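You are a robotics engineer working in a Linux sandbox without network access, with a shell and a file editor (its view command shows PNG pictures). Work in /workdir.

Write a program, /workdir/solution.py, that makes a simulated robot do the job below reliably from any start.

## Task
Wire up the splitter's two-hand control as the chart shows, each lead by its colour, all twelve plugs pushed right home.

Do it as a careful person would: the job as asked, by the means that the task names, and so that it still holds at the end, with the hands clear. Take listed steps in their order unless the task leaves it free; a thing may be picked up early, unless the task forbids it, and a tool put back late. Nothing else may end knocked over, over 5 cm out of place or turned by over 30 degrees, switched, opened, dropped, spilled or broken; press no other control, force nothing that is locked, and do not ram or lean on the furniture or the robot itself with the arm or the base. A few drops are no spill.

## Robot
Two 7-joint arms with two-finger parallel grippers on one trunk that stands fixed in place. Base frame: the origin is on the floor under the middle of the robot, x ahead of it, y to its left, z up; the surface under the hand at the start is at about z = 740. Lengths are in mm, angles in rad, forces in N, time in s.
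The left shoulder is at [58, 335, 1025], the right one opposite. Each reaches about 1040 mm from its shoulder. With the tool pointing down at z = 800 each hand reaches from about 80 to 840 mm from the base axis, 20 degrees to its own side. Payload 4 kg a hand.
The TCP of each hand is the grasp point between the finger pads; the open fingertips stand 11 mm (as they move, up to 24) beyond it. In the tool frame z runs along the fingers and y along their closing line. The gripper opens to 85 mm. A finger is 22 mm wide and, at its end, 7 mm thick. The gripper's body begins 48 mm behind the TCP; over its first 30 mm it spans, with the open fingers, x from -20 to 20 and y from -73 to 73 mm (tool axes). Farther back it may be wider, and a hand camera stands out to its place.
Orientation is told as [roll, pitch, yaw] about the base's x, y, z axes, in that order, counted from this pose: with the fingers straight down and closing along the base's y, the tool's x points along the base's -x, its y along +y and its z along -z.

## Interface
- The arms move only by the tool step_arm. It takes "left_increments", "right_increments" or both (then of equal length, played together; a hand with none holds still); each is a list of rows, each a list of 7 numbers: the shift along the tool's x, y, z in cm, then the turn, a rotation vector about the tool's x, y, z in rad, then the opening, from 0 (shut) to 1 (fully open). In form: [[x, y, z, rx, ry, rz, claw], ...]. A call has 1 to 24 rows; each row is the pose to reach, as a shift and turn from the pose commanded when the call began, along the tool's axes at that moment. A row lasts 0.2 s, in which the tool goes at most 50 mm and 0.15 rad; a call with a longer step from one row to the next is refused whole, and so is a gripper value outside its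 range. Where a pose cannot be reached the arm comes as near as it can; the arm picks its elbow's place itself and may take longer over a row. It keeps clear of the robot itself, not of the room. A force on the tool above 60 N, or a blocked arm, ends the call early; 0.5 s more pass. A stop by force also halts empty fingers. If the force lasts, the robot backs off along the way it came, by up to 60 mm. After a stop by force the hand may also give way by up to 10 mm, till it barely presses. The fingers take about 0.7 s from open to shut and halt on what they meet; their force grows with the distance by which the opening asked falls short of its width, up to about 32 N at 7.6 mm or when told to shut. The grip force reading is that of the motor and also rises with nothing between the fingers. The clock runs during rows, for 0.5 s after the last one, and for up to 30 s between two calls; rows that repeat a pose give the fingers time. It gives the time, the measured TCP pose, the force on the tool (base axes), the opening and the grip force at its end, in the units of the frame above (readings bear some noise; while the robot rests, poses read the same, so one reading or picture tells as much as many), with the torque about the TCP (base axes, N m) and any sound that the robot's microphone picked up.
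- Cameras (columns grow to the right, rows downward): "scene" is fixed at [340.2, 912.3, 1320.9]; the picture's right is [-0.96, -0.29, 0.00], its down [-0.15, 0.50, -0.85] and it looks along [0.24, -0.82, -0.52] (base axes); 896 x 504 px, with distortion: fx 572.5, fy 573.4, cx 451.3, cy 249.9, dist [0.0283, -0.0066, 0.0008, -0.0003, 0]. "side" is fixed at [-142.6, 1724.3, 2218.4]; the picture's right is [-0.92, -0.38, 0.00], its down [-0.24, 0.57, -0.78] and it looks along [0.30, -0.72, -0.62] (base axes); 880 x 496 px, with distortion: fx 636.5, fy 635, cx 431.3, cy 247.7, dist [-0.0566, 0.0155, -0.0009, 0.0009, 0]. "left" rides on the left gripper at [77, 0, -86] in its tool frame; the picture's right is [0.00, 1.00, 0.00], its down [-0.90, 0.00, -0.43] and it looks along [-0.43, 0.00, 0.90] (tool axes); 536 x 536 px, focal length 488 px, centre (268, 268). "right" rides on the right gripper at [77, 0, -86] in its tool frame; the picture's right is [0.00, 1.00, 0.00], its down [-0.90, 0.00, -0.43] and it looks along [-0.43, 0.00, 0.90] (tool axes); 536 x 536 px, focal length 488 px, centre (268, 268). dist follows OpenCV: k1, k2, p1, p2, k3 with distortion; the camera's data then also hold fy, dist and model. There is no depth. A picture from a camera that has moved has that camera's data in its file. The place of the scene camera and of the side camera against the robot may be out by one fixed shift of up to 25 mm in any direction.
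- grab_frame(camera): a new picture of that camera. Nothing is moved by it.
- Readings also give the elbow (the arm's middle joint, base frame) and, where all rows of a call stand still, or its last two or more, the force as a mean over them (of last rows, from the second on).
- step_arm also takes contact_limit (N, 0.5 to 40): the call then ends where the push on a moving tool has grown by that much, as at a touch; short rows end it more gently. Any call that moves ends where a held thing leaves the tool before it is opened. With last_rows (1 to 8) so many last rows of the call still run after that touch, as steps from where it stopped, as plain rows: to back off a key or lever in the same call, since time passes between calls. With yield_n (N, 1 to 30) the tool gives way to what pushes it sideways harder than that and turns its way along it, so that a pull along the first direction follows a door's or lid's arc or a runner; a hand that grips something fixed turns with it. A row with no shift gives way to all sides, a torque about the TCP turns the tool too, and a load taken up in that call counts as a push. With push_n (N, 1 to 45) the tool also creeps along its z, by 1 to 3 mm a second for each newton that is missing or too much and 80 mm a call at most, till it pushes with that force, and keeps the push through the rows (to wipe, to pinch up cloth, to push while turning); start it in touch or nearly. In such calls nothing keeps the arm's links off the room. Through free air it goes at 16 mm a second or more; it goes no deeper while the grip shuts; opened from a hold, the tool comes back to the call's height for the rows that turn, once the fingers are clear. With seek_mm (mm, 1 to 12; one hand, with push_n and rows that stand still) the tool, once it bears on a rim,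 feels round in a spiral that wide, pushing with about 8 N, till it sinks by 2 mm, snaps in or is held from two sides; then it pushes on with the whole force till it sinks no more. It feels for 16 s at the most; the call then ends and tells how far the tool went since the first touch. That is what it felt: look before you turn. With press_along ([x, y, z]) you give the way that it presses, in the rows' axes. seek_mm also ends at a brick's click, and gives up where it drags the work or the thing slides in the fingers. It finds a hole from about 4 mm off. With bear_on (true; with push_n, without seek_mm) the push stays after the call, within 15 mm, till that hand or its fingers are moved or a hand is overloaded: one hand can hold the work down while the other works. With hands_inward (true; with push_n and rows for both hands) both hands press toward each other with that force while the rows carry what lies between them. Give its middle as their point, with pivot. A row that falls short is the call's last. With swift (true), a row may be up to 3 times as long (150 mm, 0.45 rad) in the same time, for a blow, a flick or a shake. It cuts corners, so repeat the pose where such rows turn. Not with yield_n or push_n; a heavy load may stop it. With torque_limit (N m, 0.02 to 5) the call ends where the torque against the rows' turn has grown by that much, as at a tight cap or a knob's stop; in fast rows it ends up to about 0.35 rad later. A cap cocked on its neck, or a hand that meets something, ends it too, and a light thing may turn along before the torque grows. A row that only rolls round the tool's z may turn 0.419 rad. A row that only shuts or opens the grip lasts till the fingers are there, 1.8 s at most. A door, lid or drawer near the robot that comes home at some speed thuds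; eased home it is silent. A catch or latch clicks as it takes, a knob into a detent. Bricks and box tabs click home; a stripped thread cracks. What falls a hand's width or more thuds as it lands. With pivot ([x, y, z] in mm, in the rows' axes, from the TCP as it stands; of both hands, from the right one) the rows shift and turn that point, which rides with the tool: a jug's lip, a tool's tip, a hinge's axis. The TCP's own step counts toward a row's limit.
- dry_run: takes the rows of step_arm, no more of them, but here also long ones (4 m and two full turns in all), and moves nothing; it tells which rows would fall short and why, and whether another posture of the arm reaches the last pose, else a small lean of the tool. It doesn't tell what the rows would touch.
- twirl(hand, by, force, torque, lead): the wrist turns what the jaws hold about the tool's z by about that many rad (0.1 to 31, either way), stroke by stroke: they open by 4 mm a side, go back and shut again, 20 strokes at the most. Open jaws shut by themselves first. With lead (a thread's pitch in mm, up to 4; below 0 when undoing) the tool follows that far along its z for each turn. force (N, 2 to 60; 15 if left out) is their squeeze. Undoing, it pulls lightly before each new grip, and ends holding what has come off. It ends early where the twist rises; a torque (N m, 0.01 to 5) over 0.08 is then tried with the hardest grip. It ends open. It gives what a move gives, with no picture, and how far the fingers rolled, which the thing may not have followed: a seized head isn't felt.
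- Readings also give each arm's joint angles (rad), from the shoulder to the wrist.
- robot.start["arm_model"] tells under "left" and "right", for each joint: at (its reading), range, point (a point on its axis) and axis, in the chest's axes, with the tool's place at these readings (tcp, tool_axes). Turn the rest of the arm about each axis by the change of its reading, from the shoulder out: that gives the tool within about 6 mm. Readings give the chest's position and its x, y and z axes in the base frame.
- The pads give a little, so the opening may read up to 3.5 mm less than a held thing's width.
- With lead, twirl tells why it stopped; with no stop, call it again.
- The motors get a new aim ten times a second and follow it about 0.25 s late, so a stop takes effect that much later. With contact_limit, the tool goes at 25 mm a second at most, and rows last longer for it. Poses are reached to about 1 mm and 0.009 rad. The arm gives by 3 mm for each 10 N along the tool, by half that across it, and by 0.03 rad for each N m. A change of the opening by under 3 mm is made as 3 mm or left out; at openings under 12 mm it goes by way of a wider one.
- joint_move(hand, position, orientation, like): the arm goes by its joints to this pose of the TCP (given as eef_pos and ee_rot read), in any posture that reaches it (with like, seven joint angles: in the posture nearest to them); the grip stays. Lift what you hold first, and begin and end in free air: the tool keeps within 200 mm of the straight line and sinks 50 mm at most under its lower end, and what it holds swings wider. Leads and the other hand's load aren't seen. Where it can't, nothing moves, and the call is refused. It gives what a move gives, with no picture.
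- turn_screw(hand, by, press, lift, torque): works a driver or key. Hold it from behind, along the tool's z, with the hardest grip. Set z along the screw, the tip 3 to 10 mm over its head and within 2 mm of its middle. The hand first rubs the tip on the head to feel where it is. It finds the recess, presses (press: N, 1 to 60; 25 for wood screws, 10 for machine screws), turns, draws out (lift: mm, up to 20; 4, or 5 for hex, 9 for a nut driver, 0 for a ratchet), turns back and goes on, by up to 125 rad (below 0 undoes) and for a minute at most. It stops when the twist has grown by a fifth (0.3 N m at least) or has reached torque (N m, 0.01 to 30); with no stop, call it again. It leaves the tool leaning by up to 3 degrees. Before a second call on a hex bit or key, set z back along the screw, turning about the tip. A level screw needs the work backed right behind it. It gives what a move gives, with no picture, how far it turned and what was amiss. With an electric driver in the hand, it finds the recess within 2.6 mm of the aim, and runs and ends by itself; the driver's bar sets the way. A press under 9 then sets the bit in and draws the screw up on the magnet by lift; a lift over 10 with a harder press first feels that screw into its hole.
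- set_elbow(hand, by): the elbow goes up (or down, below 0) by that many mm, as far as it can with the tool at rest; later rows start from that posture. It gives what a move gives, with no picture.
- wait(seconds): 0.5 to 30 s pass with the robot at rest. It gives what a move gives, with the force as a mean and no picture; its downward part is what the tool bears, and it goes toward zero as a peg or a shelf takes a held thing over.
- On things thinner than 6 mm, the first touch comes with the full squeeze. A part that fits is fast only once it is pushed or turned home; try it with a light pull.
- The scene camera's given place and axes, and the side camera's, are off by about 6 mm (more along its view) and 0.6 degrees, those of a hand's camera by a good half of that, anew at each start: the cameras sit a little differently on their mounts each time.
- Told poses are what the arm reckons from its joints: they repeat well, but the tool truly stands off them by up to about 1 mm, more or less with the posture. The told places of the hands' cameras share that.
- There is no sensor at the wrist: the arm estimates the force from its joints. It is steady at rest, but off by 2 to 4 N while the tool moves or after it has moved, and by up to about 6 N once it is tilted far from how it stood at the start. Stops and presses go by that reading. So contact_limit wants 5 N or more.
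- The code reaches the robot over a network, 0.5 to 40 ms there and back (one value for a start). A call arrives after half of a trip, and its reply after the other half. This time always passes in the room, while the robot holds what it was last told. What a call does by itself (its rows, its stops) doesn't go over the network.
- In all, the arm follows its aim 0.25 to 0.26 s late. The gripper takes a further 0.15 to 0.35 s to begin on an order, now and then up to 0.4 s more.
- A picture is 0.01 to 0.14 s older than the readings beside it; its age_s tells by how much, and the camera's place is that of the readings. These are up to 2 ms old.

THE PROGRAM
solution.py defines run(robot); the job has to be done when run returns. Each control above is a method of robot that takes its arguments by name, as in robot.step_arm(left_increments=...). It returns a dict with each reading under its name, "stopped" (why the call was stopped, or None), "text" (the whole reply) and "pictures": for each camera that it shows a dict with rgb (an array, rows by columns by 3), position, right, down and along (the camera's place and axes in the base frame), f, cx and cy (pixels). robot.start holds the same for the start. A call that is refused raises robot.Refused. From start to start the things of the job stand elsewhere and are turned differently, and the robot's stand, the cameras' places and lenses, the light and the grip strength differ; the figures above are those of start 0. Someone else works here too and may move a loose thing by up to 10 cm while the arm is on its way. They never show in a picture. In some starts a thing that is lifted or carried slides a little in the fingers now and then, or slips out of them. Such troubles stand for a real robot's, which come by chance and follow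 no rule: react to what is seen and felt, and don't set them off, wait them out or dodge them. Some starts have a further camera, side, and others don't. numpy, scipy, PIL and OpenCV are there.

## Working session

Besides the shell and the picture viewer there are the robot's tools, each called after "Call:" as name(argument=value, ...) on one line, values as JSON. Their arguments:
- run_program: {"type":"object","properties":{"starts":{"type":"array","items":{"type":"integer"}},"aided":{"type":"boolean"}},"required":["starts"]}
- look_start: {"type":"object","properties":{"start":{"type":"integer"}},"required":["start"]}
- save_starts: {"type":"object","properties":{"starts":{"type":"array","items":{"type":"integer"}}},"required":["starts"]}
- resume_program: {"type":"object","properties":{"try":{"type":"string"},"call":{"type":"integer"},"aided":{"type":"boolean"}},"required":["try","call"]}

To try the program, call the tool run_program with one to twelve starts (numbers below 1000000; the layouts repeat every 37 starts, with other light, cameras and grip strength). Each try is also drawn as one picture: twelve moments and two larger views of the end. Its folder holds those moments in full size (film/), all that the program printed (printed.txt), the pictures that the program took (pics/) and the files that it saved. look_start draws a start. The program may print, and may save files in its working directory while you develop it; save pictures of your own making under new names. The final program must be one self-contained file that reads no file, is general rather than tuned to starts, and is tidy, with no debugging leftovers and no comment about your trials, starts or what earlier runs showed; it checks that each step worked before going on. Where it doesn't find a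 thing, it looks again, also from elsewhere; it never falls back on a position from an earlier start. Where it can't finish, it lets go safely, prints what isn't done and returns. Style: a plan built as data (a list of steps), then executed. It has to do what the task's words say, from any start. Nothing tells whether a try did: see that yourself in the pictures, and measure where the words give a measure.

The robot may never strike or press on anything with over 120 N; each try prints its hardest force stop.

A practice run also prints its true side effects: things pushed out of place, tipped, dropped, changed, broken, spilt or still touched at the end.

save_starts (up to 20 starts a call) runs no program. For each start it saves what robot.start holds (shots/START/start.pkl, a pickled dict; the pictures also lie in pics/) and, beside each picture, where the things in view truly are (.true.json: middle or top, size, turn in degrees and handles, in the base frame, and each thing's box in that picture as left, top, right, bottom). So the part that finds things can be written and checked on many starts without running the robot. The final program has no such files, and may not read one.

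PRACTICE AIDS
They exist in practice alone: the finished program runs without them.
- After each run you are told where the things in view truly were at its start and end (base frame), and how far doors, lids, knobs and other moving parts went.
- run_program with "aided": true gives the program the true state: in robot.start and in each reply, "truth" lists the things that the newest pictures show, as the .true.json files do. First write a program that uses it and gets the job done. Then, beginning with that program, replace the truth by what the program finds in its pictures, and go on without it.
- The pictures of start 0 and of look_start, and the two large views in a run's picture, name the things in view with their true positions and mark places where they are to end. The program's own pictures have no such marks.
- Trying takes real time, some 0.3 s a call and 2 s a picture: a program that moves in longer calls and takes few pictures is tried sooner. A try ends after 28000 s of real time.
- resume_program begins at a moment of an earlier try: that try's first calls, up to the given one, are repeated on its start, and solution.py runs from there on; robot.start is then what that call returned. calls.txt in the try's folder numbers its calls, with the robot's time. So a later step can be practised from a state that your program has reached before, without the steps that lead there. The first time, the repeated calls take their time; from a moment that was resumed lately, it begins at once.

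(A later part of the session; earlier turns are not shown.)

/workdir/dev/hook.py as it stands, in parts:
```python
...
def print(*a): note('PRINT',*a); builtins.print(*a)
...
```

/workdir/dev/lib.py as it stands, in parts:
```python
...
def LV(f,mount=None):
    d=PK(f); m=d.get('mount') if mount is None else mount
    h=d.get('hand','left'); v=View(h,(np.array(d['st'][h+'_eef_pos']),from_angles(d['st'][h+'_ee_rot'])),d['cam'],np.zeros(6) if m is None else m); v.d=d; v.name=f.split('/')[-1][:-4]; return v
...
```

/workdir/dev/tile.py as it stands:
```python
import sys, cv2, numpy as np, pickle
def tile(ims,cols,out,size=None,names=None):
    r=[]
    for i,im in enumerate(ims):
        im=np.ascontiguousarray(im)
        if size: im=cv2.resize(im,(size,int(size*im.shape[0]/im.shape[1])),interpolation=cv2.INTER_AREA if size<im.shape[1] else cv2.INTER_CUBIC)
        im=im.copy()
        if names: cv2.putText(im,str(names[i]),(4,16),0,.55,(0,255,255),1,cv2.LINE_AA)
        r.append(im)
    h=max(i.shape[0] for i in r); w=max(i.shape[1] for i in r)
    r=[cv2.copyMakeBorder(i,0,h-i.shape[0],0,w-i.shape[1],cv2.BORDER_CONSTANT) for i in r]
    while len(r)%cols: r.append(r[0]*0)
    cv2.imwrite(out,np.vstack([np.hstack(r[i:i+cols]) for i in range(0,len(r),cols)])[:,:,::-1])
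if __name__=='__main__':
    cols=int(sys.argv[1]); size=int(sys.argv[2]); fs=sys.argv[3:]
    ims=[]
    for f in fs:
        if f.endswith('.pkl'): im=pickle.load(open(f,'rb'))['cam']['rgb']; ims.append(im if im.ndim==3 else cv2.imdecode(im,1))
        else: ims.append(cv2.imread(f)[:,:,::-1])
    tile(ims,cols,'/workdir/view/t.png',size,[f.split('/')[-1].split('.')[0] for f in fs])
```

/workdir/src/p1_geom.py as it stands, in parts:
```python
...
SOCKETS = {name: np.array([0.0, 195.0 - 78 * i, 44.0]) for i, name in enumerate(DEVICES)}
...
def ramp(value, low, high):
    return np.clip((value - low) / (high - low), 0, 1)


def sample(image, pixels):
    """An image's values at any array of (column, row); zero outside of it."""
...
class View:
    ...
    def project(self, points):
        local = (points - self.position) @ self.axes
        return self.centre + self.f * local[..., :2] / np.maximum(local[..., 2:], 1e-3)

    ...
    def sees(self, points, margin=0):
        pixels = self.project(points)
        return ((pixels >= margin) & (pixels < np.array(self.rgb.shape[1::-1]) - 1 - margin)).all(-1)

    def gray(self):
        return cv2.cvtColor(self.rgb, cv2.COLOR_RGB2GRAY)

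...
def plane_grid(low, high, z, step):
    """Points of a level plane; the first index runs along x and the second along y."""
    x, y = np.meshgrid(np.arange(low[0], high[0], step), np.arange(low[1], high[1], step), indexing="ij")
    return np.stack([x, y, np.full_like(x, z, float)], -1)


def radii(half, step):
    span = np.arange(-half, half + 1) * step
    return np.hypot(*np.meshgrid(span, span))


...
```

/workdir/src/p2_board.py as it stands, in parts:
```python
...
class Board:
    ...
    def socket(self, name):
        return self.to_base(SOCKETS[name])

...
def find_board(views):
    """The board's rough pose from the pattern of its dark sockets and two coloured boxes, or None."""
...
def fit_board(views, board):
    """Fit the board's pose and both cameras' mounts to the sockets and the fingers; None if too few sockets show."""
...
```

View /workdir/view/t.png

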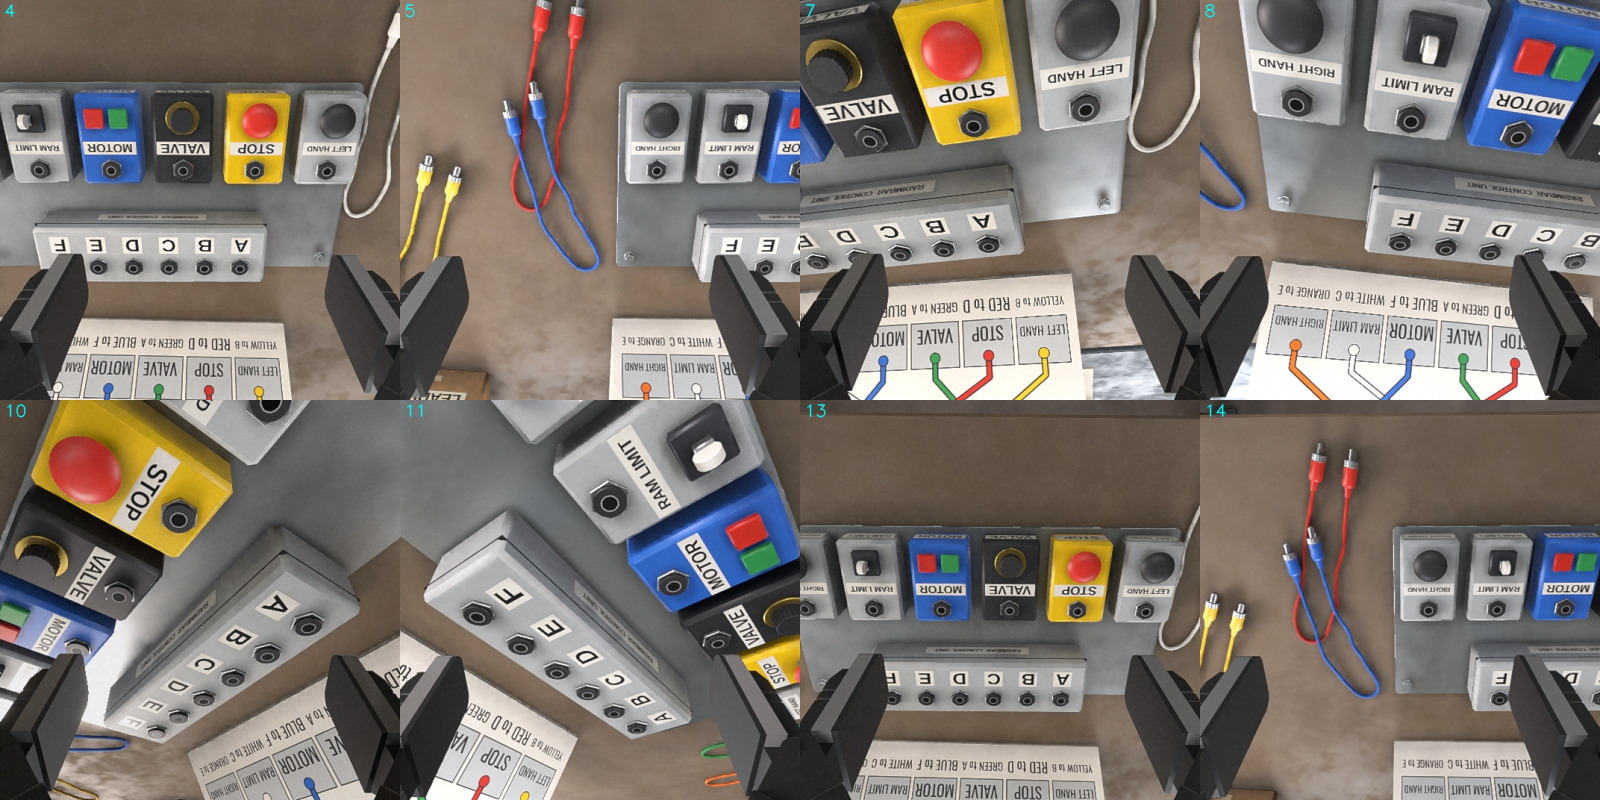

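```bash
cd /workdir && cat > dev/t40.py <<'E'
from lib import *
import lib
def mouth_score(view, guess, reach):
    step, half = 0.25, 34
    if not view.sees(guess, 25): return None
    span = reach + half * step
    grid = plane_grid(guess - span, guess + span, guess[2], step)
    flat = np.sqrt(sample(view.gray(), view.project(grid)))
    r = radii(half, step)
    blur = max(0.45, 0.9 * np.linalg.norm(guess - view.position) / view.f)
    ring = np.exp(-0.5 * ((r - 4.9) / blur) ** 2) + 0.25 * ramp(r, 4.4, 5.4)
    match = cv2.matchTemplate(flat, ring.astype(np.float32), cv2.TM_CCOEFF_NORMED, mask=(r < 8).astype(np.float32))
    match = np.nan_to_num(match, posinf=0); i, j = np.unravel_index(match.argmax(), match.shape)
    return match[i,j],(grid[i + half, j + half]-guess)[:2],flat[i:i+2*half+1,j:j+2*half+1]
if __name__=='__main__':
    run='runs/'+sys.argv[1]; fs=sorted(glob.glob(f'{run}/p*.pkl')); V=[LV(f,np.zeros(6)) for f in fs[:6]]; rough=find_board(V[:2]); print(rough.pose)
    rows=[]
    for v in V:
        R=[(n,mouth_score(v,rough.socket(n),9)) for n in SOCKETS]; R=[(n,r) for n,r in R if r]
        print(v.name,' '.join(f'{n[:3]}:{r[0]:.2f}({r[1][0]:.0f},{r[1][1]:.0f})' for n,r in R))
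        rows.append(np.hstack([r[2] for n,r in R]+[np.zeros((69,69))]*(12-len(R))))
    cv2.imwrite('view/t.png',cv2.resize((np.vstack(rows)*255).astype(np.uint8),None,fx=1.6,fy=1.6))
    print(fit_board(V,rough))
E
python dev/t40.py 037_start2062
```

```text
[528. 106. 740.   0.]
p0004_left LEF:0.88(4,-4) STO:0.87(4,-3) VAL:0.86(4,-1) MOT:0.86(3,0) RAM:0.85(3,2) A:0.85(2,-3) B:0.86(2,-2) C:0.86(1,-1) D:0.87(1,-0) E:0.87(1,1) F:0.17(-6,3)
p0005_right RAM:0.19(9,8) RIG:0.40(3,-9) E:0.21(-6,-8) F:0.18(9,-8)
p0007_left LEF:0.82(6,-4) STO:0.81(5,-2) VAL:0.81(5,0) A:0.79(1,-2) B:0.79(1,0) C:0.76(1,2) D:0.38(1,4)
p0008_right MOT:0.18(2,-4) RAM:0.29(4,-9) RIG:0.81(5,-8) C:0.17(7,8) D:0.17(9,6) E:0.17(-6,-7) F:0.25(1,-9)
p0010_left STO:0.78(6,-4) VAL:0.75(6,-2) MOT:0.22(-8,-4) RAM:0.17(4,1) A:0.76(2,-3) B:0.78(2,-2) C:0.77(2,0) D:0.75(2,2) E:0.68(2,4) F:0.22(2,6)
p0011_right STO:0.16(-2,8) VAL:0.21(4,-5) MOT:0.17(4,-2) RAM:0.78(8,-8) A:0.18(-1,8) B:0.15(-9,6) C:0.16(0,7) D:0.16(-5,-9) E:0.18(-5,-8) F:0.70(4,-9)
None
```

```bash
cd /workdir; ls; ls src dev; wc -l src/*; cat dev/build.sh
```

```text
__pycache__
dev
pics
runs
shots
solution.py
src
start0
view
dev:
base0.py
base1.py
build.sh
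cal.pkl
colours.pkl
ctx.sh
geo.py
hang_whi.pkl
hook.py
kin.py
lib.py
m_drop.py
m_one.py
m_survey.py
m_x.py
mkx.py
mont.py
ortho.py
sh.sh
sim.py
sum.py
t1.py
t10.py
t11.py
t12.py
t13.py
t14.py
t15.py
t16.py
t17.py
t18.py
t19.py
t2.py
t20.py
t21.py
t22.py
t23.py
t24.py
t25.py
t26.py
t27.py
t28.py
t29.py
t3.py
t30.py
t31.py
t32.py
t33.py
t34.py
t35.py
t36.py
t37.py
t38.py
t39.py
t4.py
t40.py
t5.py
t6.py
t7.py
t8.py
t9.py
tile.py
x1.py

src:
p1_geom.py
p2_board.py
p3_chart.py
p4_plug.py
p5_robot.py
p6_job.py
  179 src/p1_geom.py
  125 src/p2_board.py
   40 src/p3_chart.py
  219 src/p4_plug.py
  142 src/p5_robot.py
  602 src/p6_job.py
 1307 total
#!/bin/bash
# build.sh [main.py]  : dev build;  build.sh final : final
cd /workdir
if [ "$1" = final ]; then cat src/p*.py > solution.py; else cat src/p*.py dev/hook.py $1 > solution.py; fi
python -m py_compile solution.py && wc -l solution.py
```

```bash
cd /workdir; cat src/p1*; cat src/p2*
```

```text
from collections import namedtuple
from itertools import combinations, permutations, product

import cv2
import numpy as np
from scipy.interpolate import make_interp_spline
from scipy.optimize import least_squares, linear_sum_assignment
from scipy.spatial.transform import Rotation, Slerp

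# ------------------------------------------------------------------ the parts (mm)

TABLE_Z = 740.0
DEVICES = ("LEFT HAND", "STOP", "VALVE", "MOTOR", "RAM LIMIT", "RIGHT HAND")
PORTS = tuple("ABCDEF")
# The mouths of the sockets in the board's frame: backward, to the left, above the bench.
SOCKETS = {name: np.array([0.0, 195.0 - 78 * i, 44.0]) for i, name in enumerate(DEVICES)}
SOCKETS.update({name: np.array([116.0, 105.0 - 42 * i, 61.0]) for i, name in enumerate(PORTS)})
# The housings on the board: from and to backward, half width, height of the top.
HOUSINGS = ((-80, 16, 228, 40), (-76, -36, 220, 66), (66, 134, 131, 56))

# A plug by the distance from its tip: the pin's and the collar's ends, the middle, the radii.
PIN, COLLAR, MIDDLE, PLUG_RADIUS = 13.3, 20.2, 25.0, 7.45
# How far the middle of a plug that is home stands above the socket's mouth.
SEATED = MIDDLE - PIN
PROFILE = np.array([(0, 3.2), (1, 4), (13.2, 4), (13.3, 7.45), (20.2, 7.45), (20.3, 7.15), (28, 6.7), (35.5, 7.1),
                    (38.8, 6.2), (41, 4.15), (50.5, 2.9), (50.6, 2.15), (99, 2.15)])

# The edges of the open fingers that their camera sees, in the tool's axes, each with the finger on its right.
FINGER_EDGES = np.array([[(8.8, -48.5, 9.9), (8.8, -43.5, 9.9)], [(6, -42.8, 11), (-6, -42.8, 11)],
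                         [(-11, -42.6, 5), (-11, -42.6, -8)]])
FINGER_EDGES = np.vstack([FINGER_EDGES, FINGER_EDGES[:, ::-1] * [1, -1, 1]])

# Hue and its tolerance (degrees) and the least saturation of each coloured lead.
HUES = {"red": (3, 9, 0.5), "orange": (22, 8, 0.6), "yellow": (51, 14, 0.5),
        "green": (128, 32, 0.36), "blue": (218, 20, 0.45)}
COLOURS = (*HUES, "white")

# ------------------------------------------------------------------ geometry

UP = np.array([0.0, 0.0, 1.0])
SIDE = {"left": 1, "right": -1}
OTHER = {"left": "right", "right": "left"}


def unit(v):
    v = np.asarray(v, float)
    return v / np.linalg.norm(v, axis=-1, keepdims=True)


def turn(vector):
    return Rotation.from_rotvec(vector).as_matrix()


def turn_between(a, b):
    """The rotation vector, in the axes of a, that takes orientation a to b."""
    return Rotation.from_matrix(a.T @ b).as_rotvec()


def from_angles(angles):
    return Rotation.from_euler("xyz", angles).as_matrix() @ np.diag([-1.0, 1.0, -1.0])


def attitude(heading, lean=0.0, roll=0.0):
    """Tool axes with the fingers swung from straight down toward a heading (degrees)."""
    return from_angles(np.radians([0, -lean, heading])) @ turn([0, 0, np.radians(roll)])


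def toward(heading):
    return np.array([np.cos(np.radians(heading)), np.sin(np.radians(heading)), 0.0])


def heading_of(vector):
    return np.degrees(np.arctan2(vector[1], vector[0]))


def ramp(value, low, high):
    return np.clip((value - low) / (high - low), 0, 1)


def sample(image, pixels):
    """An image's values at any array of (column, row); zero outside of it."""
    flat = np.nan_to_num(pixels, nan=-9).clip(-9, 9999).astype(np.float32).reshape(-1, 2)
    count = len(flat)
    grid = np.resize(flat, (count // 1024 + 1, 1024, 2))
    values = cv2.remap(image, grid, None, cv2.INTER_LINEAR)
    return values.reshape(-1, *image.shape[2:])[:count].reshape(pixels.shape[:-1] + image.shape[2:])


class View:
    """One picture of a hand camera; mount is the camera's shift and turn on its bracket."""

    def __init__(self, hand, hand_pose, picture, mount):
        self.hand, self.hand_pose = hand, hand_pose
        self.rgb = np.asarray(picture["rgb"], np.float32) / 255
        self.f = float(picture["f"])
        self.centre = np.array([picture["cx"], picture["cy"]], float) - 0.5
        told = np.column_stack([picture[k] for k in ("right", "down", "along")])
        self.told = np.array(picture["position"], float), Rotation.from_matrix(told).as_matrix()
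        self.place(mount)
        self.masks, self.slopes = {}, None

    def place(self, mount):
        position, axes = self.told
        self.position, self.axes = position + axes @ mount[:3], axes @ turn(mount[3:])

    def project(self, points):
        local = (points - self.position) @ self.axes
        return self.centre + self.f * local[..., :2] / np.maximum(local[..., 2:], 1e-3)

    def on_level(self, pixels, z):
        """Where the rays of these pixels meet a level plane."""
        rays = np.concatenate([(pixels - self.centre) / self.f, np.ones_like(pixels[..., :1])], -1) @ self.axes.T
        return self.position + rays * (z - self.position[2]) / np.minimum(rays[..., 2:], -1e-3)

    def sees(self, points, margin=0):
        pixels = self.project(points)
        return ((pixels >= margin) & (pixels < np.array(self.rgb.shape[1::-1]) - 1 - margin)).all(-1)

    def gray(self):
        return cv2.cvtColor(self.rgb, cv2.COLOR_RGB2GRAY)

    def differs_from(self, other):
        return (np.abs(cv2.GaussianBlur(self.rgb - other.rgb, (0, 0), 2.5)).max(-1) > 0.08).sum() >= 80

    def edges(self):
        """The products xx, xy and yy of the picture's slopes, scaled by the steepest slope close by."""
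        if self.slopes is None:
            soft = cv2.GaussianBlur(np.sqrt(self.rgb + 0.01), (0, 0), 0.9)
            dx, dy = (cv2.Sobel(soft, -1, *order, scale=1 / 8) for order in ((1, 0), (0, 1)))
            slopes = np.dstack([(a * b).sum(-1) for a, b in ((dx, dx), (dx, dy), (dy, dy))])
            steepest = cv2.blur(cv2.dilate(np.sqrt(slopes[..., 0] + slopes[..., 2]), np.ones((3, 3))), (3, 3))
            self.slopes = slopes / (steepest[..., None] + 0.012) ** 2
        return self.slopes

    def burnt_orange(self, soft):
        """Where overexposure makes orange look yellow: its red is cut off, its green is as bright as the bench."""
        bright = self.rgb.max(-1)
        nearby = cv2.medianBlur((255 * bright[::8, ::8]).astype(np.uint8), 21) / 255
        bench = np.minimum(cv2.resize(nearby, bright.shape[::-1]), np.median(bright))
        return (soft[..., 0] > 0.95) & (soft[..., 1] < np.clip(1.18 * bench, 0.68, 0.95))

    def mask(self, colour):
        """How much each pixel looks like a lead of that colour, from 0 to 1."""
        if colour not in self.masks:
            soft = cv2.GaussianBlur(self.rgb, (0, 0), 0.7)
            hue, sat, val = cv2.split(cv2.cvtColor(soft, cv2.COLOR_RGB2HSV))
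            if colour == "white":
                usual, pale = np.median(val), np.clip(np.percentile(sat, 60) - 0.08, 0.23, 0.36)
                found = ramp(sat, pale + 0.04, pale - 0.04) * ramp(val, min(1.1 * usual, 0.9), min(1.45 * usual, 0.98))
            else:
                middle, width, least = HUES[colour]
                if colour == "orange":
                    burnt = self.burnt_orange(soft) & (hue > middle) & (hue < 60)
                    hue, sat = np.where(burnt, middle, hue), sat + 0.1 * burnt
                off = np.abs((hue - middle + 180) % 360 - 180)
                found = ramp(off, width + 3, width - 3) * ramp(sat, least - 0.08, least + 0.05) * ramp(val, 0.06, 0.13)
            self.masks[colour] = found.astype(np.float32)
        return self.masks[colour]


def plane_grid(low, high, z, step):
    """Points of a level plane; the first index runs along x and the second along y."""
    x, y = np.meshgrid(np.arange(low[0], high[0], step), np.arange(low[1], high[1], step), indexing="ij")
    return np.stack([x, y, np.full_like(x, z, float)], -1)


def radii(half, step):
    span = np.arange(-half, half + 1) * step
    return np.hypot(*np.meshgrid(span, span))


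def peaks(scores, count, apart):
    """The (row, column) of an image's highest places that lie apart from each other."""
    scores, found = scores.copy(), []
    for _ in range(count):
        row, column = np.unravel_index(scores.argmax(), scores.shape)
        found.append((row, column))
        cv2.circle(scores, (int(column), int(row)), int(apart), -9, -1)
    return found

# ------------------------------------------------------------------ seeing the board


class Board:
    """The mounting plate, with its origin on the bench under the middle of the devices' sockets."""

    def __init__(self, pose):
        self.pose = np.array(pose, float)
        self.origin, self.axes = self.pose[:3], turn([0, 0, self.pose[3]])
        self.heading = np.degrees(self.pose[3])

    def to_base(self, local):
        return self.origin + np.asarray(local, float) @ self.axes.T

    def to_local(self, points):
        return (points - self.origin) @ self.axes

    def socket(self, name):
        return self.to_base(SOCKETS[name])

    def height(self, points, margin=0.0):
        """The z of the bench or of the housing at these places."""
        local = self.to_local(points)
        top = np.zeros(local.shape[:-1])
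        for front, back, half, height in HOUSINGS:
            over = ((local[..., 0] > front - margin) & (local[..., 0] < back + margin)
                    & (np.abs(local[..., 1]) < half + margin))
            top = np.maximum(top, over * height)
        return top + self.origin[2]


def find_board(views):
    """The board's rough pose from the pattern of its dark sockets and two coloured boxes, or None."""
    low, high, step = (300, -500), (950, 500), 2.0
    r = radii(8, step)
    inner, outer = r <= 8.5, (r > 12) & (r <= 16)
    spot = (outer / outer.sum() - inner / inner.sum()).astype(np.float32)

    def merged(z, feature):
        grid = plane_grid(low, high, TABLE_Z + z, step)
        return np.max([feature(v, v.project(grid)) * v.sees(grid, 15) for v in views], 0).astype(np.float32)

    def dark_spots(view, pixels):
        flat = np.log(sample(cv2.GaussianBlur(view.gray(), (0, 0), 1), pixels) + 0.03)
        return np.clip(cv2.filter2D(flat, -1, spot), 0, 1)

    rows = {z: merged(z, dark_spots) for z in {s[2] for s in SOCKETS.values()}}
    cues = [(rows[s[2]], s) for s in SOCKETS.values()]
    for name, colour in (("STOP", "yellow"), ("MOTOR", "blue")):
        box = merged(40, lambda view, pixels: cv2.blur(sample(view.mask(colour), pixels), (31, 31)))
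        cues.append((3 * box, SOCKETS[name] - [30, 0, 0]))
    best = (0, None)
    for yaw in np.radians(np.arange(-30, 30.1, 1)):
        total = 0
        for image, offset in cues:
            dx, dy = (turn([0, 0, yaw]) @ offset)[:2] / step
            total = total + cv2.warpAffine(image, np.float32([[1, 0, -dy], [0, 1, -dx]]), image.shape[::-1])
        i, j = np.unravel_index(total.argmax(), total.shape)
        if total[i, j] > best[0]:
            best = (total[i, j], [low[0] + i * step, low[1] + j * step, TABLE_Z, yaw])
    return Board(best[1]) if best[0] > 7 else None


def find_mouth(view, guess, reach):
    """The middle of the bright ring round a socket's hole near a guess, in its plane, or None."""
    step, half = 0.25, 34
    if not view.sees(guess, 25):
        return None
    span = reach + half * step
    grid = plane_grid(guess - span, guess + span, guess[2], step)
    flat = np.sqrt(sample(view.gray(), view.project(grid)))
    r = radii(half, step)
    blur = max(0.45, 0.9 * np.linalg.norm(guess - view.position) / view.f)
    ring = np.exp(-0.5 * ((r - 4.9) / blur) ** 2) + 0.25 * ramp(r, 4.4, 5.4)
    match = cv2.matchTemplate(flat, ring.astype(np.float32), cv2.TM_CCOEFF_NORMED, mask=(r < 8).astype(np.float32))
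    match = np.nan_to_num(match, posinf=0)
    i, j = np.unravel_index(match.argmax(), match.shape)
    return grid[i + half, j + half] if match[i, j] > 0.55 else None


def find_fingers(views):
    """Points of a hand's open fingers, and their pixels in the first of its views."""
    place, axes = views[0].hand_pose
    edges = place + np.linspace(FINGER_EDGES[:, 0], FINGER_EDGES[:, 1], 6) @ axes.T
    brightest = cv2.GaussianBlur(np.sqrt(np.max([view.gray() for view in views], 0)), (0, 0), 1.2)
    slopes = np.dstack([cv2.Sobel(brightest, -1, *order) for order in ((1, 0), (0, 1))])
    outward = unit(views[0].project(edges[-1]) - views[0].project(edges[0]))[:, ::-1] * [1, -1]
    best = np.zeros(3)
    for step, half in ((0.6, (16, 16, 15)), (0.12, (6, 6, 8))):
        grid = np.array(list(product(*(range(-n, n + 1) for n in half)))) * step * [1, 1, 2]
        shifts = best + grid @ views[0].axes.T
        contrast = (sample(slopes, views[0].project(edges + shifts[:, None, None])) * outward).sum(-1)
        best = shifts[np.sqrt(contrast.clip(0)).mean((1, 2)).argmax()]
    return edges[0], views[0].project(edges[0] + best)


def fit_board(views, board):
    """Fit the board's pose and both cameras' mounts to the sockets and the fingers; None if too few sockets show."""
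    by_hand = [[view for view in views if view.hand == hand] for hand in SIDE]
    fingers = [(own[0], *find_fingers(own)) for own in by_hand]
    spread = np.tile([2.5, 2.5, 6, 0.005, 0.005, 0.005], 2)
    state = np.r_[board.pose, np.zeros(12)]

    def apply(state):
        mounts = {"left": state[4:10], "right": state[10:16]}
        for view in views:
            view.place(mounts[view.hand])
        return Board(state[:4]), mounts

    def misses(state):
        board, _ = apply(state)
        sockets = [(view, board.socket(name), pixel) for view, name, pixel in seen]
        return np.vstack([view.project(points) - pixels for view, points, pixels in sockets + fingers]).ravel()

    for reach in (9, 3):
        board, _ = apply(state)
        found = [(view, name, find_mouth(view, board.socket(name), reach)) for view in views for name in SOCKETS]
        seen = [(view, name, view.project(mouth)) for view, name, mouth in found if mouth is not None]
        if min(sum(view.hand == hand for view, _, _ in seen) for hand in SIDE) < 10:
            return None
        state = least_squares(lambda s: np.r_[misses(s) / 1.5, s[4:] / spread, (s[2] - TABLE_Z) / 0.1], state,
                              loss="soft_l1", x_scale=np.r_[1, 1, 1, 0.003, spread]).x
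    return apply(state) if np.median(np.abs(misses(state))) < 2 else None
```

```bash
cd /workdir; cat src/p3*; cat src/p4*; cat src/p5*
```

```text
# ------------------------------------------------------------------ reading the chart


def dot_maps(view):
    """For each colour, how much each pixel looks like the middle of a dot on the chart."""
    r = radii(12, 1.0)
    inner, rim, outer = ((part / part.sum()).astype(np.float32) for part in (r <= 4, (r > 4.5) & (r < 7), r > 8.5))
    gray = np.log(view.gray() + 0.05)
    maps = {colour: cv2.filter2D(view.mask(colour), -1, inner - outer) for colour in HUES}
    maps["white"] = np.clip(2 * cv2.filter2D(gray, -1, inner - rim), 0, 0.5)
    return maps


def dot_rows(view):
    """Rows of six evenly spaced dots, best first, as (score, distance, colours from left to right)."""
    maps, level = dot_maps(view), TABLE_Z + 130
    dots = [view.on_level(np.array(peak[::-1], float), level) for colour in HUES for peak in peaks(maps[colour], 6, 14)]
    rows = np.array([a + np.outer(np.arange(6) - i, b - a) / (j - i) for a, b in permutations(dots, 2)
                     if 40 < a[1] - b[1] < 600 and abs(a[0] - b[0]) < 0.6 * (a[1] - b[1])
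                     for i, j in combinations(range(6), 2) if j - i > 1]).reshape(-1, 6, 3)
    matches = np.stack([sample(maps[colour], view.project(rows)) for colour in COLOURS], -1)
    found = []
    for row, match in zip(rows, matches):
        slots, colours = linear_sum_assignment(match, maximize=True)
        picked = match[slots, colours]
        if picked[colours != COLOURS.index("white")].min() > 0.3:
            found.append((picked.sum(), row[:, 0].mean(), [COLOURS[k] for k in colours]))
    return sorted(found, reverse=True)


def read_chart(view):
    """The device and the port of each colour, or None; the chart's lower row of dots are the devices."""
    rows = dot_rows(view)
    others = [row for row in rows if abs(row[1] - rows[0][1]) > 90]
    if not others:
        return None
    (_, _, devices), (_, _, ports) = sorted([rows[0], others[0]], key=lambda row: row[1])
    return {colour: (DEVICES[devices.index(colour)], PORTS[ports.index(colour)]) for colour in COLOURS}

# ------------------------------------------------------------------ seeing a plug


class Plug:
    """Where a plug is: its middle and the way that its pin points."""

    def __init__(self, middle, axis, score=0.0):
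        self.middle, self.axis, self.score = np.array(middle, float), unit(axis), score

    def at(self, distance):
        """The point on the axis that far from the tip."""
        return self.middle + (MIDDLE - distance) * self.axis

    def into(self, place, axes):
        return Plug(axes.T @ (self.middle - place), axes.T @ self.axis, self.score)

    def out_of(self, place, axes):
        return Plug(place + axes @ self.middle, axes @ self.axis, self.score)


def radius(distance):
    return np.interp(distance, *PROFILE.T)


def outline():
    """Pairs of near points along a plug's visible edges, as (from the tip, across, toward the eye)."""
    along = np.r_[2:13:2.0, 14.5, 16.5, 18.5, 22:39:2.0, 43:51:1.5]
    pairs = [[(s, side * radius(s), 0) for s in (at - 0.4, at + 0.4)] for at in along for side in (-1, 1)]
    for s, r, widest in ((0.5, 3.6, 0.9), (PIN, PLUG_RADIUS, 1.2), (COLLAR, 7.3, 1.2)):
        pairs += [[(s, r * np.sin(a), r * np.cos(a)) for a in (at - 0.05, at + 0.05)]
                  for at in np.linspace(-widest, widest, 8)]
    return np.array(pairs).transpose(1, 0, 2)


def colour_probes():
    """Points that should and should not show the lead's colour, and their weights."""
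    inside = [(s, c, 3) for s in (24, 29, 34) for c in (-4.8, 0, 4.8)] + [(s, 0, 1) for s in (42, 46, 50, 54)]
    outside = [(s, c * (radius(s) + 3), 0) for s in (23, 29, 35, 47, 52) for c in (-1, 1)]
    outside += [(16, c, 5) for c in (-4, 0, 4)] + [(6, c, 0) for c in (-7.5, 7.5)] + [(s, 0, 2) for s in (-4, 3, 8)]
    weights = np.r_[np.full(len(inside), 1 / len(inside)), np.full(len(outside), -1 / len(outside))]
    return np.array(inside + outside, float), weights


# The least fit of a plug that lies or stands, and of one between the fingers, which is seen by its edges alone.
GOOD_FIT, HELD_FIT = 1.65, 0.63
# A hanging plug has no others near it but may have anything behind it, so its colour counts for less.
ALOFT_TINT, ALOFT_FIT = 0.4, 0.8
OUTLINE = outline()
PROBES, PROBE_WEIGHTS = colour_probes()


def plug_pixels(view, middles, axes, points):
    """The pixels of these model points for each of many plug poses."""
    across = unit(np.cross(axes, view.position - middles))
    frames = np.stack(np.broadcast_arrays(-axes, across, np.cross(across, axes)), 1)
    return view.project(middles[:, None] + (points - [MIDDLE, 0, 0]) @ frames)


def colour_fit(view, colour, middles, axes):
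    return sample(view.mask(colour), plug_pixels(view, middles, axes, PROBES)) @ PROBE_WEIGHTS


def edge_fit(view, middles, axes):
    first, second = (plug_pixels(view, middles, axes, points) for points in OUTLINE)
    tx, ty = np.moveaxis(unit(second - first + 1e-9), -1, 0)
    xx, xy, yy = np.moveaxis(sample(view.edges(), (first + second) / 2), -1, 0)
    crossing = np.clip(xx * ty * ty - 2 * xy * tx * ty + yy * tx * tx, 0, xx + yy)
    return 2 * (np.sqrt(crossing) - 0.7 * np.sqrt(xx + yy - crossing + 1e-9)).mean(-1)


def full_fit(views, colour, middles, axes, tint=1.0):
    """How well each pose fits the views by its edges and, with the weight tint, by its colour."""
    return np.mean([tint * colour_fit(v, colour, middles, axes) + edge_fit(v, middles, axes) for v in views], 0)


def sight_plug(views, colour, guess, shift=2.0, depth=5.0, tilt=0.1, tint=1.0, penalty=None):
    """The pose near a guess that fits the views best; shift, depth (mm) and tilt (rad) say how near."""
    random = np.random.default_rng(0)
    ray = unit(guess.middle - views[0].position)
    across = unit(np.cross(guess.axis, ray))
    shifts, tilts = np.array([across, np.cross(across, ray), ray]), np.array([across, np.cross(across, guess.axis)])
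    mean, cover = np.zeros(5), np.diag(np.array([shift, shift, depth, tilt, tilt]) ** 2)
    for _ in range(22):
        tries = np.vstack([mean, random.multivariate_normal(mean, cover, 180)])
        middles, axes = guess.middle + tries[:, :3] @ shifts, unit(guess.axis + tries[:, 3:] @ tilts)
        scores = full_fit(views, colour, middles, axes, tint)
        order = np.argsort(-(scores - (penalty(middles, axes) if penalty else 0)))
        steps = tries[order[:22]] - mean
        mean, cover = mean + steps.mean(0), 0.25 * cover + 0.75 * steps.T @ steps / len(steps)
    return Plug(middles[order[0]], axes[order[0]], scores[order[0]])


def settle_depth(views, colour, view, plug, near, reach):
    """Slide and tip a plug in the ways that one view cannot tell, till it fits all the views best."""
    ray = unit(plug.middle - view.position)
    depth, tilt = np.array(list(product(np.arange(-reach, reach), np.arange(-0.6, 0.61, 0.1)))).T[..., None]
    middles, axes = plug.middle + depth * ray, unit(plug.axis + tilt * unit(ray - ray @ plug.axis * plug.axis))
    scores = full_fit(views, colour, middles, axes, ALOFT_TINT) - (np.linalg.norm(middles - near, axis=1) > reach)
    return Plug(middles[scores.argmax()], axes[scores.argmax()], scores.max())


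def merge_sightings(views, plugs):
    """The one plug that several views show, and by how many mm they disagree."""
    pull, push, lean = np.zeros((3, 3)), np.zeros(3), np.zeros((3, 3))
    for view, plug in zip(views, plugs):
        distance, ray = np.linalg.norm(plug.middle - view.position), unit(plug.middle - view.position)
        across = unit(np.cross(plug.axis, ray))
        trust = 0.05 + ramp(plug.score, 0.9, GOOD_FIT)
        weight = trust * (np.eye(3) - 0.94 * np.outer(ray, ray)) / distance ** 2
        pull, push = pull + weight, push + weight @ plug.middle
        lean += trust * (np.outer(across, across) + 0.02 * (np.eye(3) - np.outer(plug.axis, plug.axis))) / distance
    middle, axis = np.linalg.solve(pull, push), np.linalg.eigh(lean)[1][:, 0]
    miss = max(np.linalg.norm(np.cross(middle - v.position, unit(p.middle - v.position))) for v, p in zip(views, plugs))
    return Plug(middle, axis * np.sign(axis @ plugs[0].axis), np.mean([plug.score for plug in plugs])), miss


def best_apart(middles, scores, count, apart):
    """The indices of the best scores whose places lie apart from each other."""
    scores, chosen = scores.copy(), []
    for _ in range(count):
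        chosen.append(scores.argmax())
        scores[np.linalg.norm(middles - middles[chosen[-1]], axis=1) < apart] = -np.inf
    return chosen


def hanging_guesses(view, colour, near, reach):
    """The likeliest poses of a hanging plug in one view, at the distance of the place near which it hangs."""
    spread = np.arange(-reach, reach + 1, 2.0)
    middles = near + np.array([at for at in product(spread, spread) if np.hypot(*at) < reach]) @ view.axes.T[:2]
    showing = sample(cv2.blur(view.mask(colour), (15, 15)), view.project(middles + 4 * UP))
    middles = middles[showing >= min(0.15, showing.max())]
    leans = np.array([np.sin(tilt) * toward(heading) - np.cos(tilt) * UP
                      for tilt, step in ((0, 360), (0.25, 60), (0.5, 30), (0.83, 30), (1.18, 24), (1.53, 20))
                      for heading in range(0, 360, step)])
    scores = np.array([full_fit([view], colour, middles, lean[None], ALOFT_TINT) for lean in leans])
    return [sight_plug([view], colour, Plug(middles[i], leans[scores[:, i].argmax()]), tint=ALOFT_TINT)
            for i in best_apart(middles, scores.max(0), 9 if colour == "white" else 4, 10)]


def find_hanging(views, colour, near, reach):
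    """The plug that hangs within reach of a place; a bend in its cable may hold it out level."""
    guesses = [settle_depth(views, colour, view, guess, near, reach) for view in views
               for guess in hanging_guesses(view, colour, near, reach)]
    guesses.sort(key=lambda plug: -plug.score)
    return max((sight_plug(views, colour, guess, 1.5, 2.5, tint=ALOFT_TINT) for guess in guesses[:4]),
               key=lambda plug: plug.score)


def find_lying(view, colour, board):
    """The plugs of a colour that lie on the bench or on the board, best first."""
    size, mask = int(10 * view.f / (view.position[2] - TABLE_Z)) | 1, view.mask(colour)
    blobs = cv2.blur(mask, (size, size)) - 0.8 * cv2.blur(mask, (4 * size + 1, 4 * size + 1))
    stride = max(2, size // 4)
    spots = stride * np.argwhere(blobs[::stride, ::stride] > 0.3)[:, ::-1].astype(float)
    low, high = (view.on_level(spots, TABLE_Z + PLUG_RADIUS + z) for z in (0, 40))
    bodies = np.where(board.height(high)[:, None] > TABLE_Z + 20, high, low)
    back, across, _ = board.to_local(bodies).T
    strengths = sample(blobs, spots) - 9.0 * ((bodies[:, 0] < 250) | (back > np.where(abs(across) < 330, 200, 330)))
    bodies = bodies[np.argsort(-strengths)[:min(500, (strengths > 0).sum())]]
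    if not len(bodies):
        return []
    ways = np.array([toward(heading) for heading in range(0, 360, 12)])
    axes = np.tile(ways, (len(bodies), 1))
    middles = np.repeat(bodies, len(ways), 0) + 4.5 * axes
    scores = colour_fit(view, colour, middles, axes) + 0.3 * edge_fit(view, middles, axes)
    found = []
    for i in best_apart(middles + 5 * axes, scores, 9, 10):
        z = middles[i, 2]
        found.append(sight_plug([view], colour, Plug(middles[i], axes[i]),
                                penalty=lambda m, a: ((m[:, 2] - z) / 25) ** 2 + (a[:, 2] / 0.6) ** 2))
    found.sort(key=lambda plug: -plug.score)
    return [plug for k, plug in enumerate(found) if plug.score > GOOD_FIT
            and all(np.linalg.norm(plug.middle - better.middle) > 11 for better in found[:k])]


Grasp = namedtuple("Grasp", "cost point plug opening by_body")


def lying_grasps(view, colour, board):
    """Ways to pinch the plugs of a colour from above, by the body or by the cable behind it."""
    clutter = cv2.blur(np.max([view.mask(any_colour) for any_colour in COLOURS], 0), (3, 3))
    grasps = []
    for plug in find_lying(view, colour, board):
        across = unit(np.cross(UP, plug.axis))
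        likeness = max(colour_fit(view, other, plug.middle[None], plug.axis[None])[0] for other in HUES if other != colour)
        for distance, half, openings, price in ((29, 8.5, (28, 21), 0), (60, 5, (20, 15), 0.22)):
            for opening, shift in product(openings, (0, -1, 1)):
                point = plug.at(distance) + shift * (opening / 2 - half - 1.5) * across
                sideways = [y for y in np.arange(-opening / 2 - 8, opening / 2 + 8.1)
                            if abs(y + (point - plug.middle) @ across) > half]
                swept = point + np.array([x * plug.axis + y * across for x in range(-12, 13, 3) for y in sideways])
                links = point + np.array([x * plug.axis + y * across for x in (-13, 13) for y in range(-36, 37, 12)])
                cost = price + sample(clutter, view.project(swept)).mean() + 0.02 * abs(shift) + 0.4 / opening
                cost += 0.1 * (2.2 - plug.score) + abs(plug.axis[2]) / 3 + 2 * ramp(likeness, 0.3, 0.7)
                hemmed_in = board.height(links).max() > point[2] + 12
                grasps.append(Grasp(cost + hemmed_in, point, plug, opening, price == 0))
    return grasps


def sight_held(view, guess):
    """The plug between the fingers as their own camera shows it; it and the guess are in the tool's axes."""
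    grid = np.array(list(product(np.arange(-13, 13.1, 0.5), np.arange(-2, 2.1, 0.5), np.arange(-0.3, 0.21, 0.05))))
    along, across, tilt = grid.T[..., None]
    middles = guess.middle * [1, 0, 1] + along * guess.axis + across * [0, 1, 0]
    ways = np.cos(tilt) * guess.axis + np.sin(tilt) * np.cross([0, 1, 0], guess.axis)
    place, axes = view.hand_pose
    scores = edge_fit(view, place + middles @ axes.T, ways @ axes.T)
    best = (scores - 0.01 * ((along / 4) ** 2 + (tilt / 0.1) ** 2)[:, 0]).argmax()
    note(f"held {grid[best].round(2)} {scores[best]:.2f}")
    return Plug(middles[best] if scores[best] > HELD_FIT else guess.middle, guess.axis, scores[best])


def sight_standing(view, colour, mouth):
    """How well a plug of that colour is seen in a socket, and by how many mm it stands above home."""
    grid = np.array(list(product([0], np.arange(-1.5, 1.6, 0.5), np.arange(-3, 9, 0.25))))
    middles, axes = mouth + SEATED * UP + grid, np.tile(-UP, (len(grid), 1))
    scores = colour_fit(view, colour, middles, axes) + edge_fit(view, middles, axes)
    return scores.max() * view.sees(mouth + SEATED * UP, 30), grid[scores.argmax(), 2]

# ------------------------------------------------------------------ moving the arms


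class Trouble(Exception):
    """A step did not work out."""


class Stopped(Trouble):
    """A move was ended early by a force, a blocked arm or a lost hold."""


class Arms:
    """Both arms, moved by poses in the base frame."""

    ROW_TIME, MOST_ROWS, FULL_OPENING = 0.2, 24, 85.0

    def __init__(self, robot):
        self.robot = robot
        self.state = dict(robot.start)
        self.aim = {hand: self.pose(hand) for hand in SIDE}
        self.claw = {hand: min(1.0, self.opening(hand) / self.FULL_OPENING) for hand in SIDE}
        self.mounts = {hand: np.zeros(6) for hand in SIDE}
        self.sounds = []

    def pose(self, hand):
        return np.array(self.state[hand + "_eef_pos"], float), from_angles(self.state[hand + "_ee_rot"])

    def opening(self, hand):
        return float(self.state[hand + "_opening"])

    def joints(self, hand):
        return np.array(self.state[hand + "_joint angles"], float)

    def wound_up(self, hand):
        """Whether the arm is near a joint's limit or has its elbow turned inward."""
        swing, spread, _, elbow, _, _, roll = self.joints(hand)
        return swing > 0.7 or spread < 0.2 or elbow > 2.4 or abs(roll) > 2.8

    def call(self, control, **arguments):
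        try:
            reply = getattr(self.robot, control)(**arguments)
        except self.robot.Refused as refusal:
            raise Trouble(f"{control} was refused: {refusal}") from refusal
        self.state.update({"heard": None}, **reply)  # dev
        self.state.update(reply)
        if reply.get("heard"):
            self.sounds.append(str(reply["heard"]))
        return reply

    def heard(self, word):
        """How often that sound has been heard."""
        return sum(word in sound for sound in self.sounds)

    def wait(self, seconds):
        self.call("wait", seconds=seconds)

    def look(self, hand):
        picture = self.robot.grab_frame(camera=hand)["pictures"][hand]
        return View(hand, self.pose(hand), picture, self.mounts[hand])

    def rows(self, hand, poses):
        place, axes = self.aim[hand]
        return [[*map(float, axes.T @ (p - place) / 10), *map(float, turn_between(axes, r)), self.claw[hand]]
                for p, r in poses]

    def reaches(self, hand, *path):
        reply = self.robot.dry_run(**{hand + "_increments": self.rows(hand, path)})
        return not any("fall short" in key for key in reply)

    def play(self, poses, **options):
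        """Send each hand through its poses, one a row; returns why it was stopped, or None."""
        for first in range(0, len(next(iter(poses.values()))), self.MOST_ROWS):
            part = {hand: row[first:first + self.MOST_ROWS] for hand, row in poses.items()}
            reply = self.call("step_arm", **{h + "_increments": self.rows(h, p) for h, p in part.items()}, **options)
            for hand in part:
                self.aim[hand] = self.pose(hand) if reply["stopped"] else part[hand][-1]
            if reply["stopped"]:
                return reply["stopped"]
        return None

    def move(self, paths, speed=240.0, spin=0.7, ease=3, **options):
        """Take the hands together through their lists of (place, axes), evened out over that many rows."""
        legs = max(len(path) for path in paths.values())
        paths = {h: [self.aim[h], *path, *[path[-1]] * (legs - len(path))] for h, path in paths.items()}
        lasts = [max(max(np.linalg.norm(path[i + 1][0] - path[i][0]) / speed,
                         np.linalg.norm(turn_between(path[i][1], path[i + 1][1])) / spin, 1e-3)
                     for path in paths.values()) for i in range(legs)]
        marks = np.r_[0, np.cumsum(lasts)]
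        count = int(np.ceil(marks[-1] / self.ROW_TIME))
        times = np.clip(np.arange(2 - ease, count + ease) / count, 0, 1) * marks[-1]
        poses = {}
        for hand, path in paths.items():
            places = make_interp_spline(marks, [place for place, _ in path], k=1)(times)
            turns = Slerp(marks, Rotation.from_matrix([axes for _, axes in path]))(times)
            poses[hand] = [(places[i:i + ease].mean(0), turns[i:i + ease].mean().as_matrix())
                           for i in range(count + ease - 1)]
        return self.play(poses, **options)

    def travel(self, paths, **options):
        """A move through free air, which has to arrive."""
        stopped = self.move(paths, **options)
        short = [hand for hand in paths if np.linalg.norm(self.pose(hand)[0] - paths[hand][-1][0]) > 12
                 or np.linalg.norm(turn_between(self.pose(hand)[1], paths[hand][-1][1])) > 0.1]
        for hand in short:
            if np.linalg.norm(self.state[hand + "_wrist_force"]) < 12:
                self.aim[hand] = self.pose(hand)
        if stopped:
            raise Stopped(stopped)
        if short:
            raise Trouble(f"the {short[0]} hand fell short of its aim")

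    def go(self, hand, *path, **options):
        self.travel({hand: list(path)}, **options)

    def feel(self, hand, pose, limit):
        """Go slowly to a pose; True if something in the way pushed back that hard."""
        return bool(self.move({hand: [pose]}, speed=25, ease=1, contact_limit=limit))

    def shifted(self, hand, shift):
        place, axes = self.aim[hand]
        return place + shift, axes

    def set_opening(self, hand, opening):
        """The opening that the fingers take with the next move."""
        self.claw[hand] = float(opening) / self.FULL_OPENING

    def grip(self, hand, opening):
        self.set_opening(hand, opening)
        self.play({hand: [self.aim[hand]]})
        return self.opening(hand)

    def elbow_to(self, hand, z):
        self.call("set_elbow", hand=hand, by=float(z - self.state[hand + "_elbow"][2]))

    def swing_to(self, hand, place, axes, like):
        """Go by the joints to a pose, in the posture nearest to the given one."""
        angles = Rotation.from_matrix(axes @ np.diag([-1.0, 1.0, -1.0])).as_euler("xyz")
        self.call("joint_move", hand=hand, position=[*map(float, place)], orientation=[*map(float, angles)],
                  like=list(like))
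        self.aim[hand] = self.pose(hand)
```

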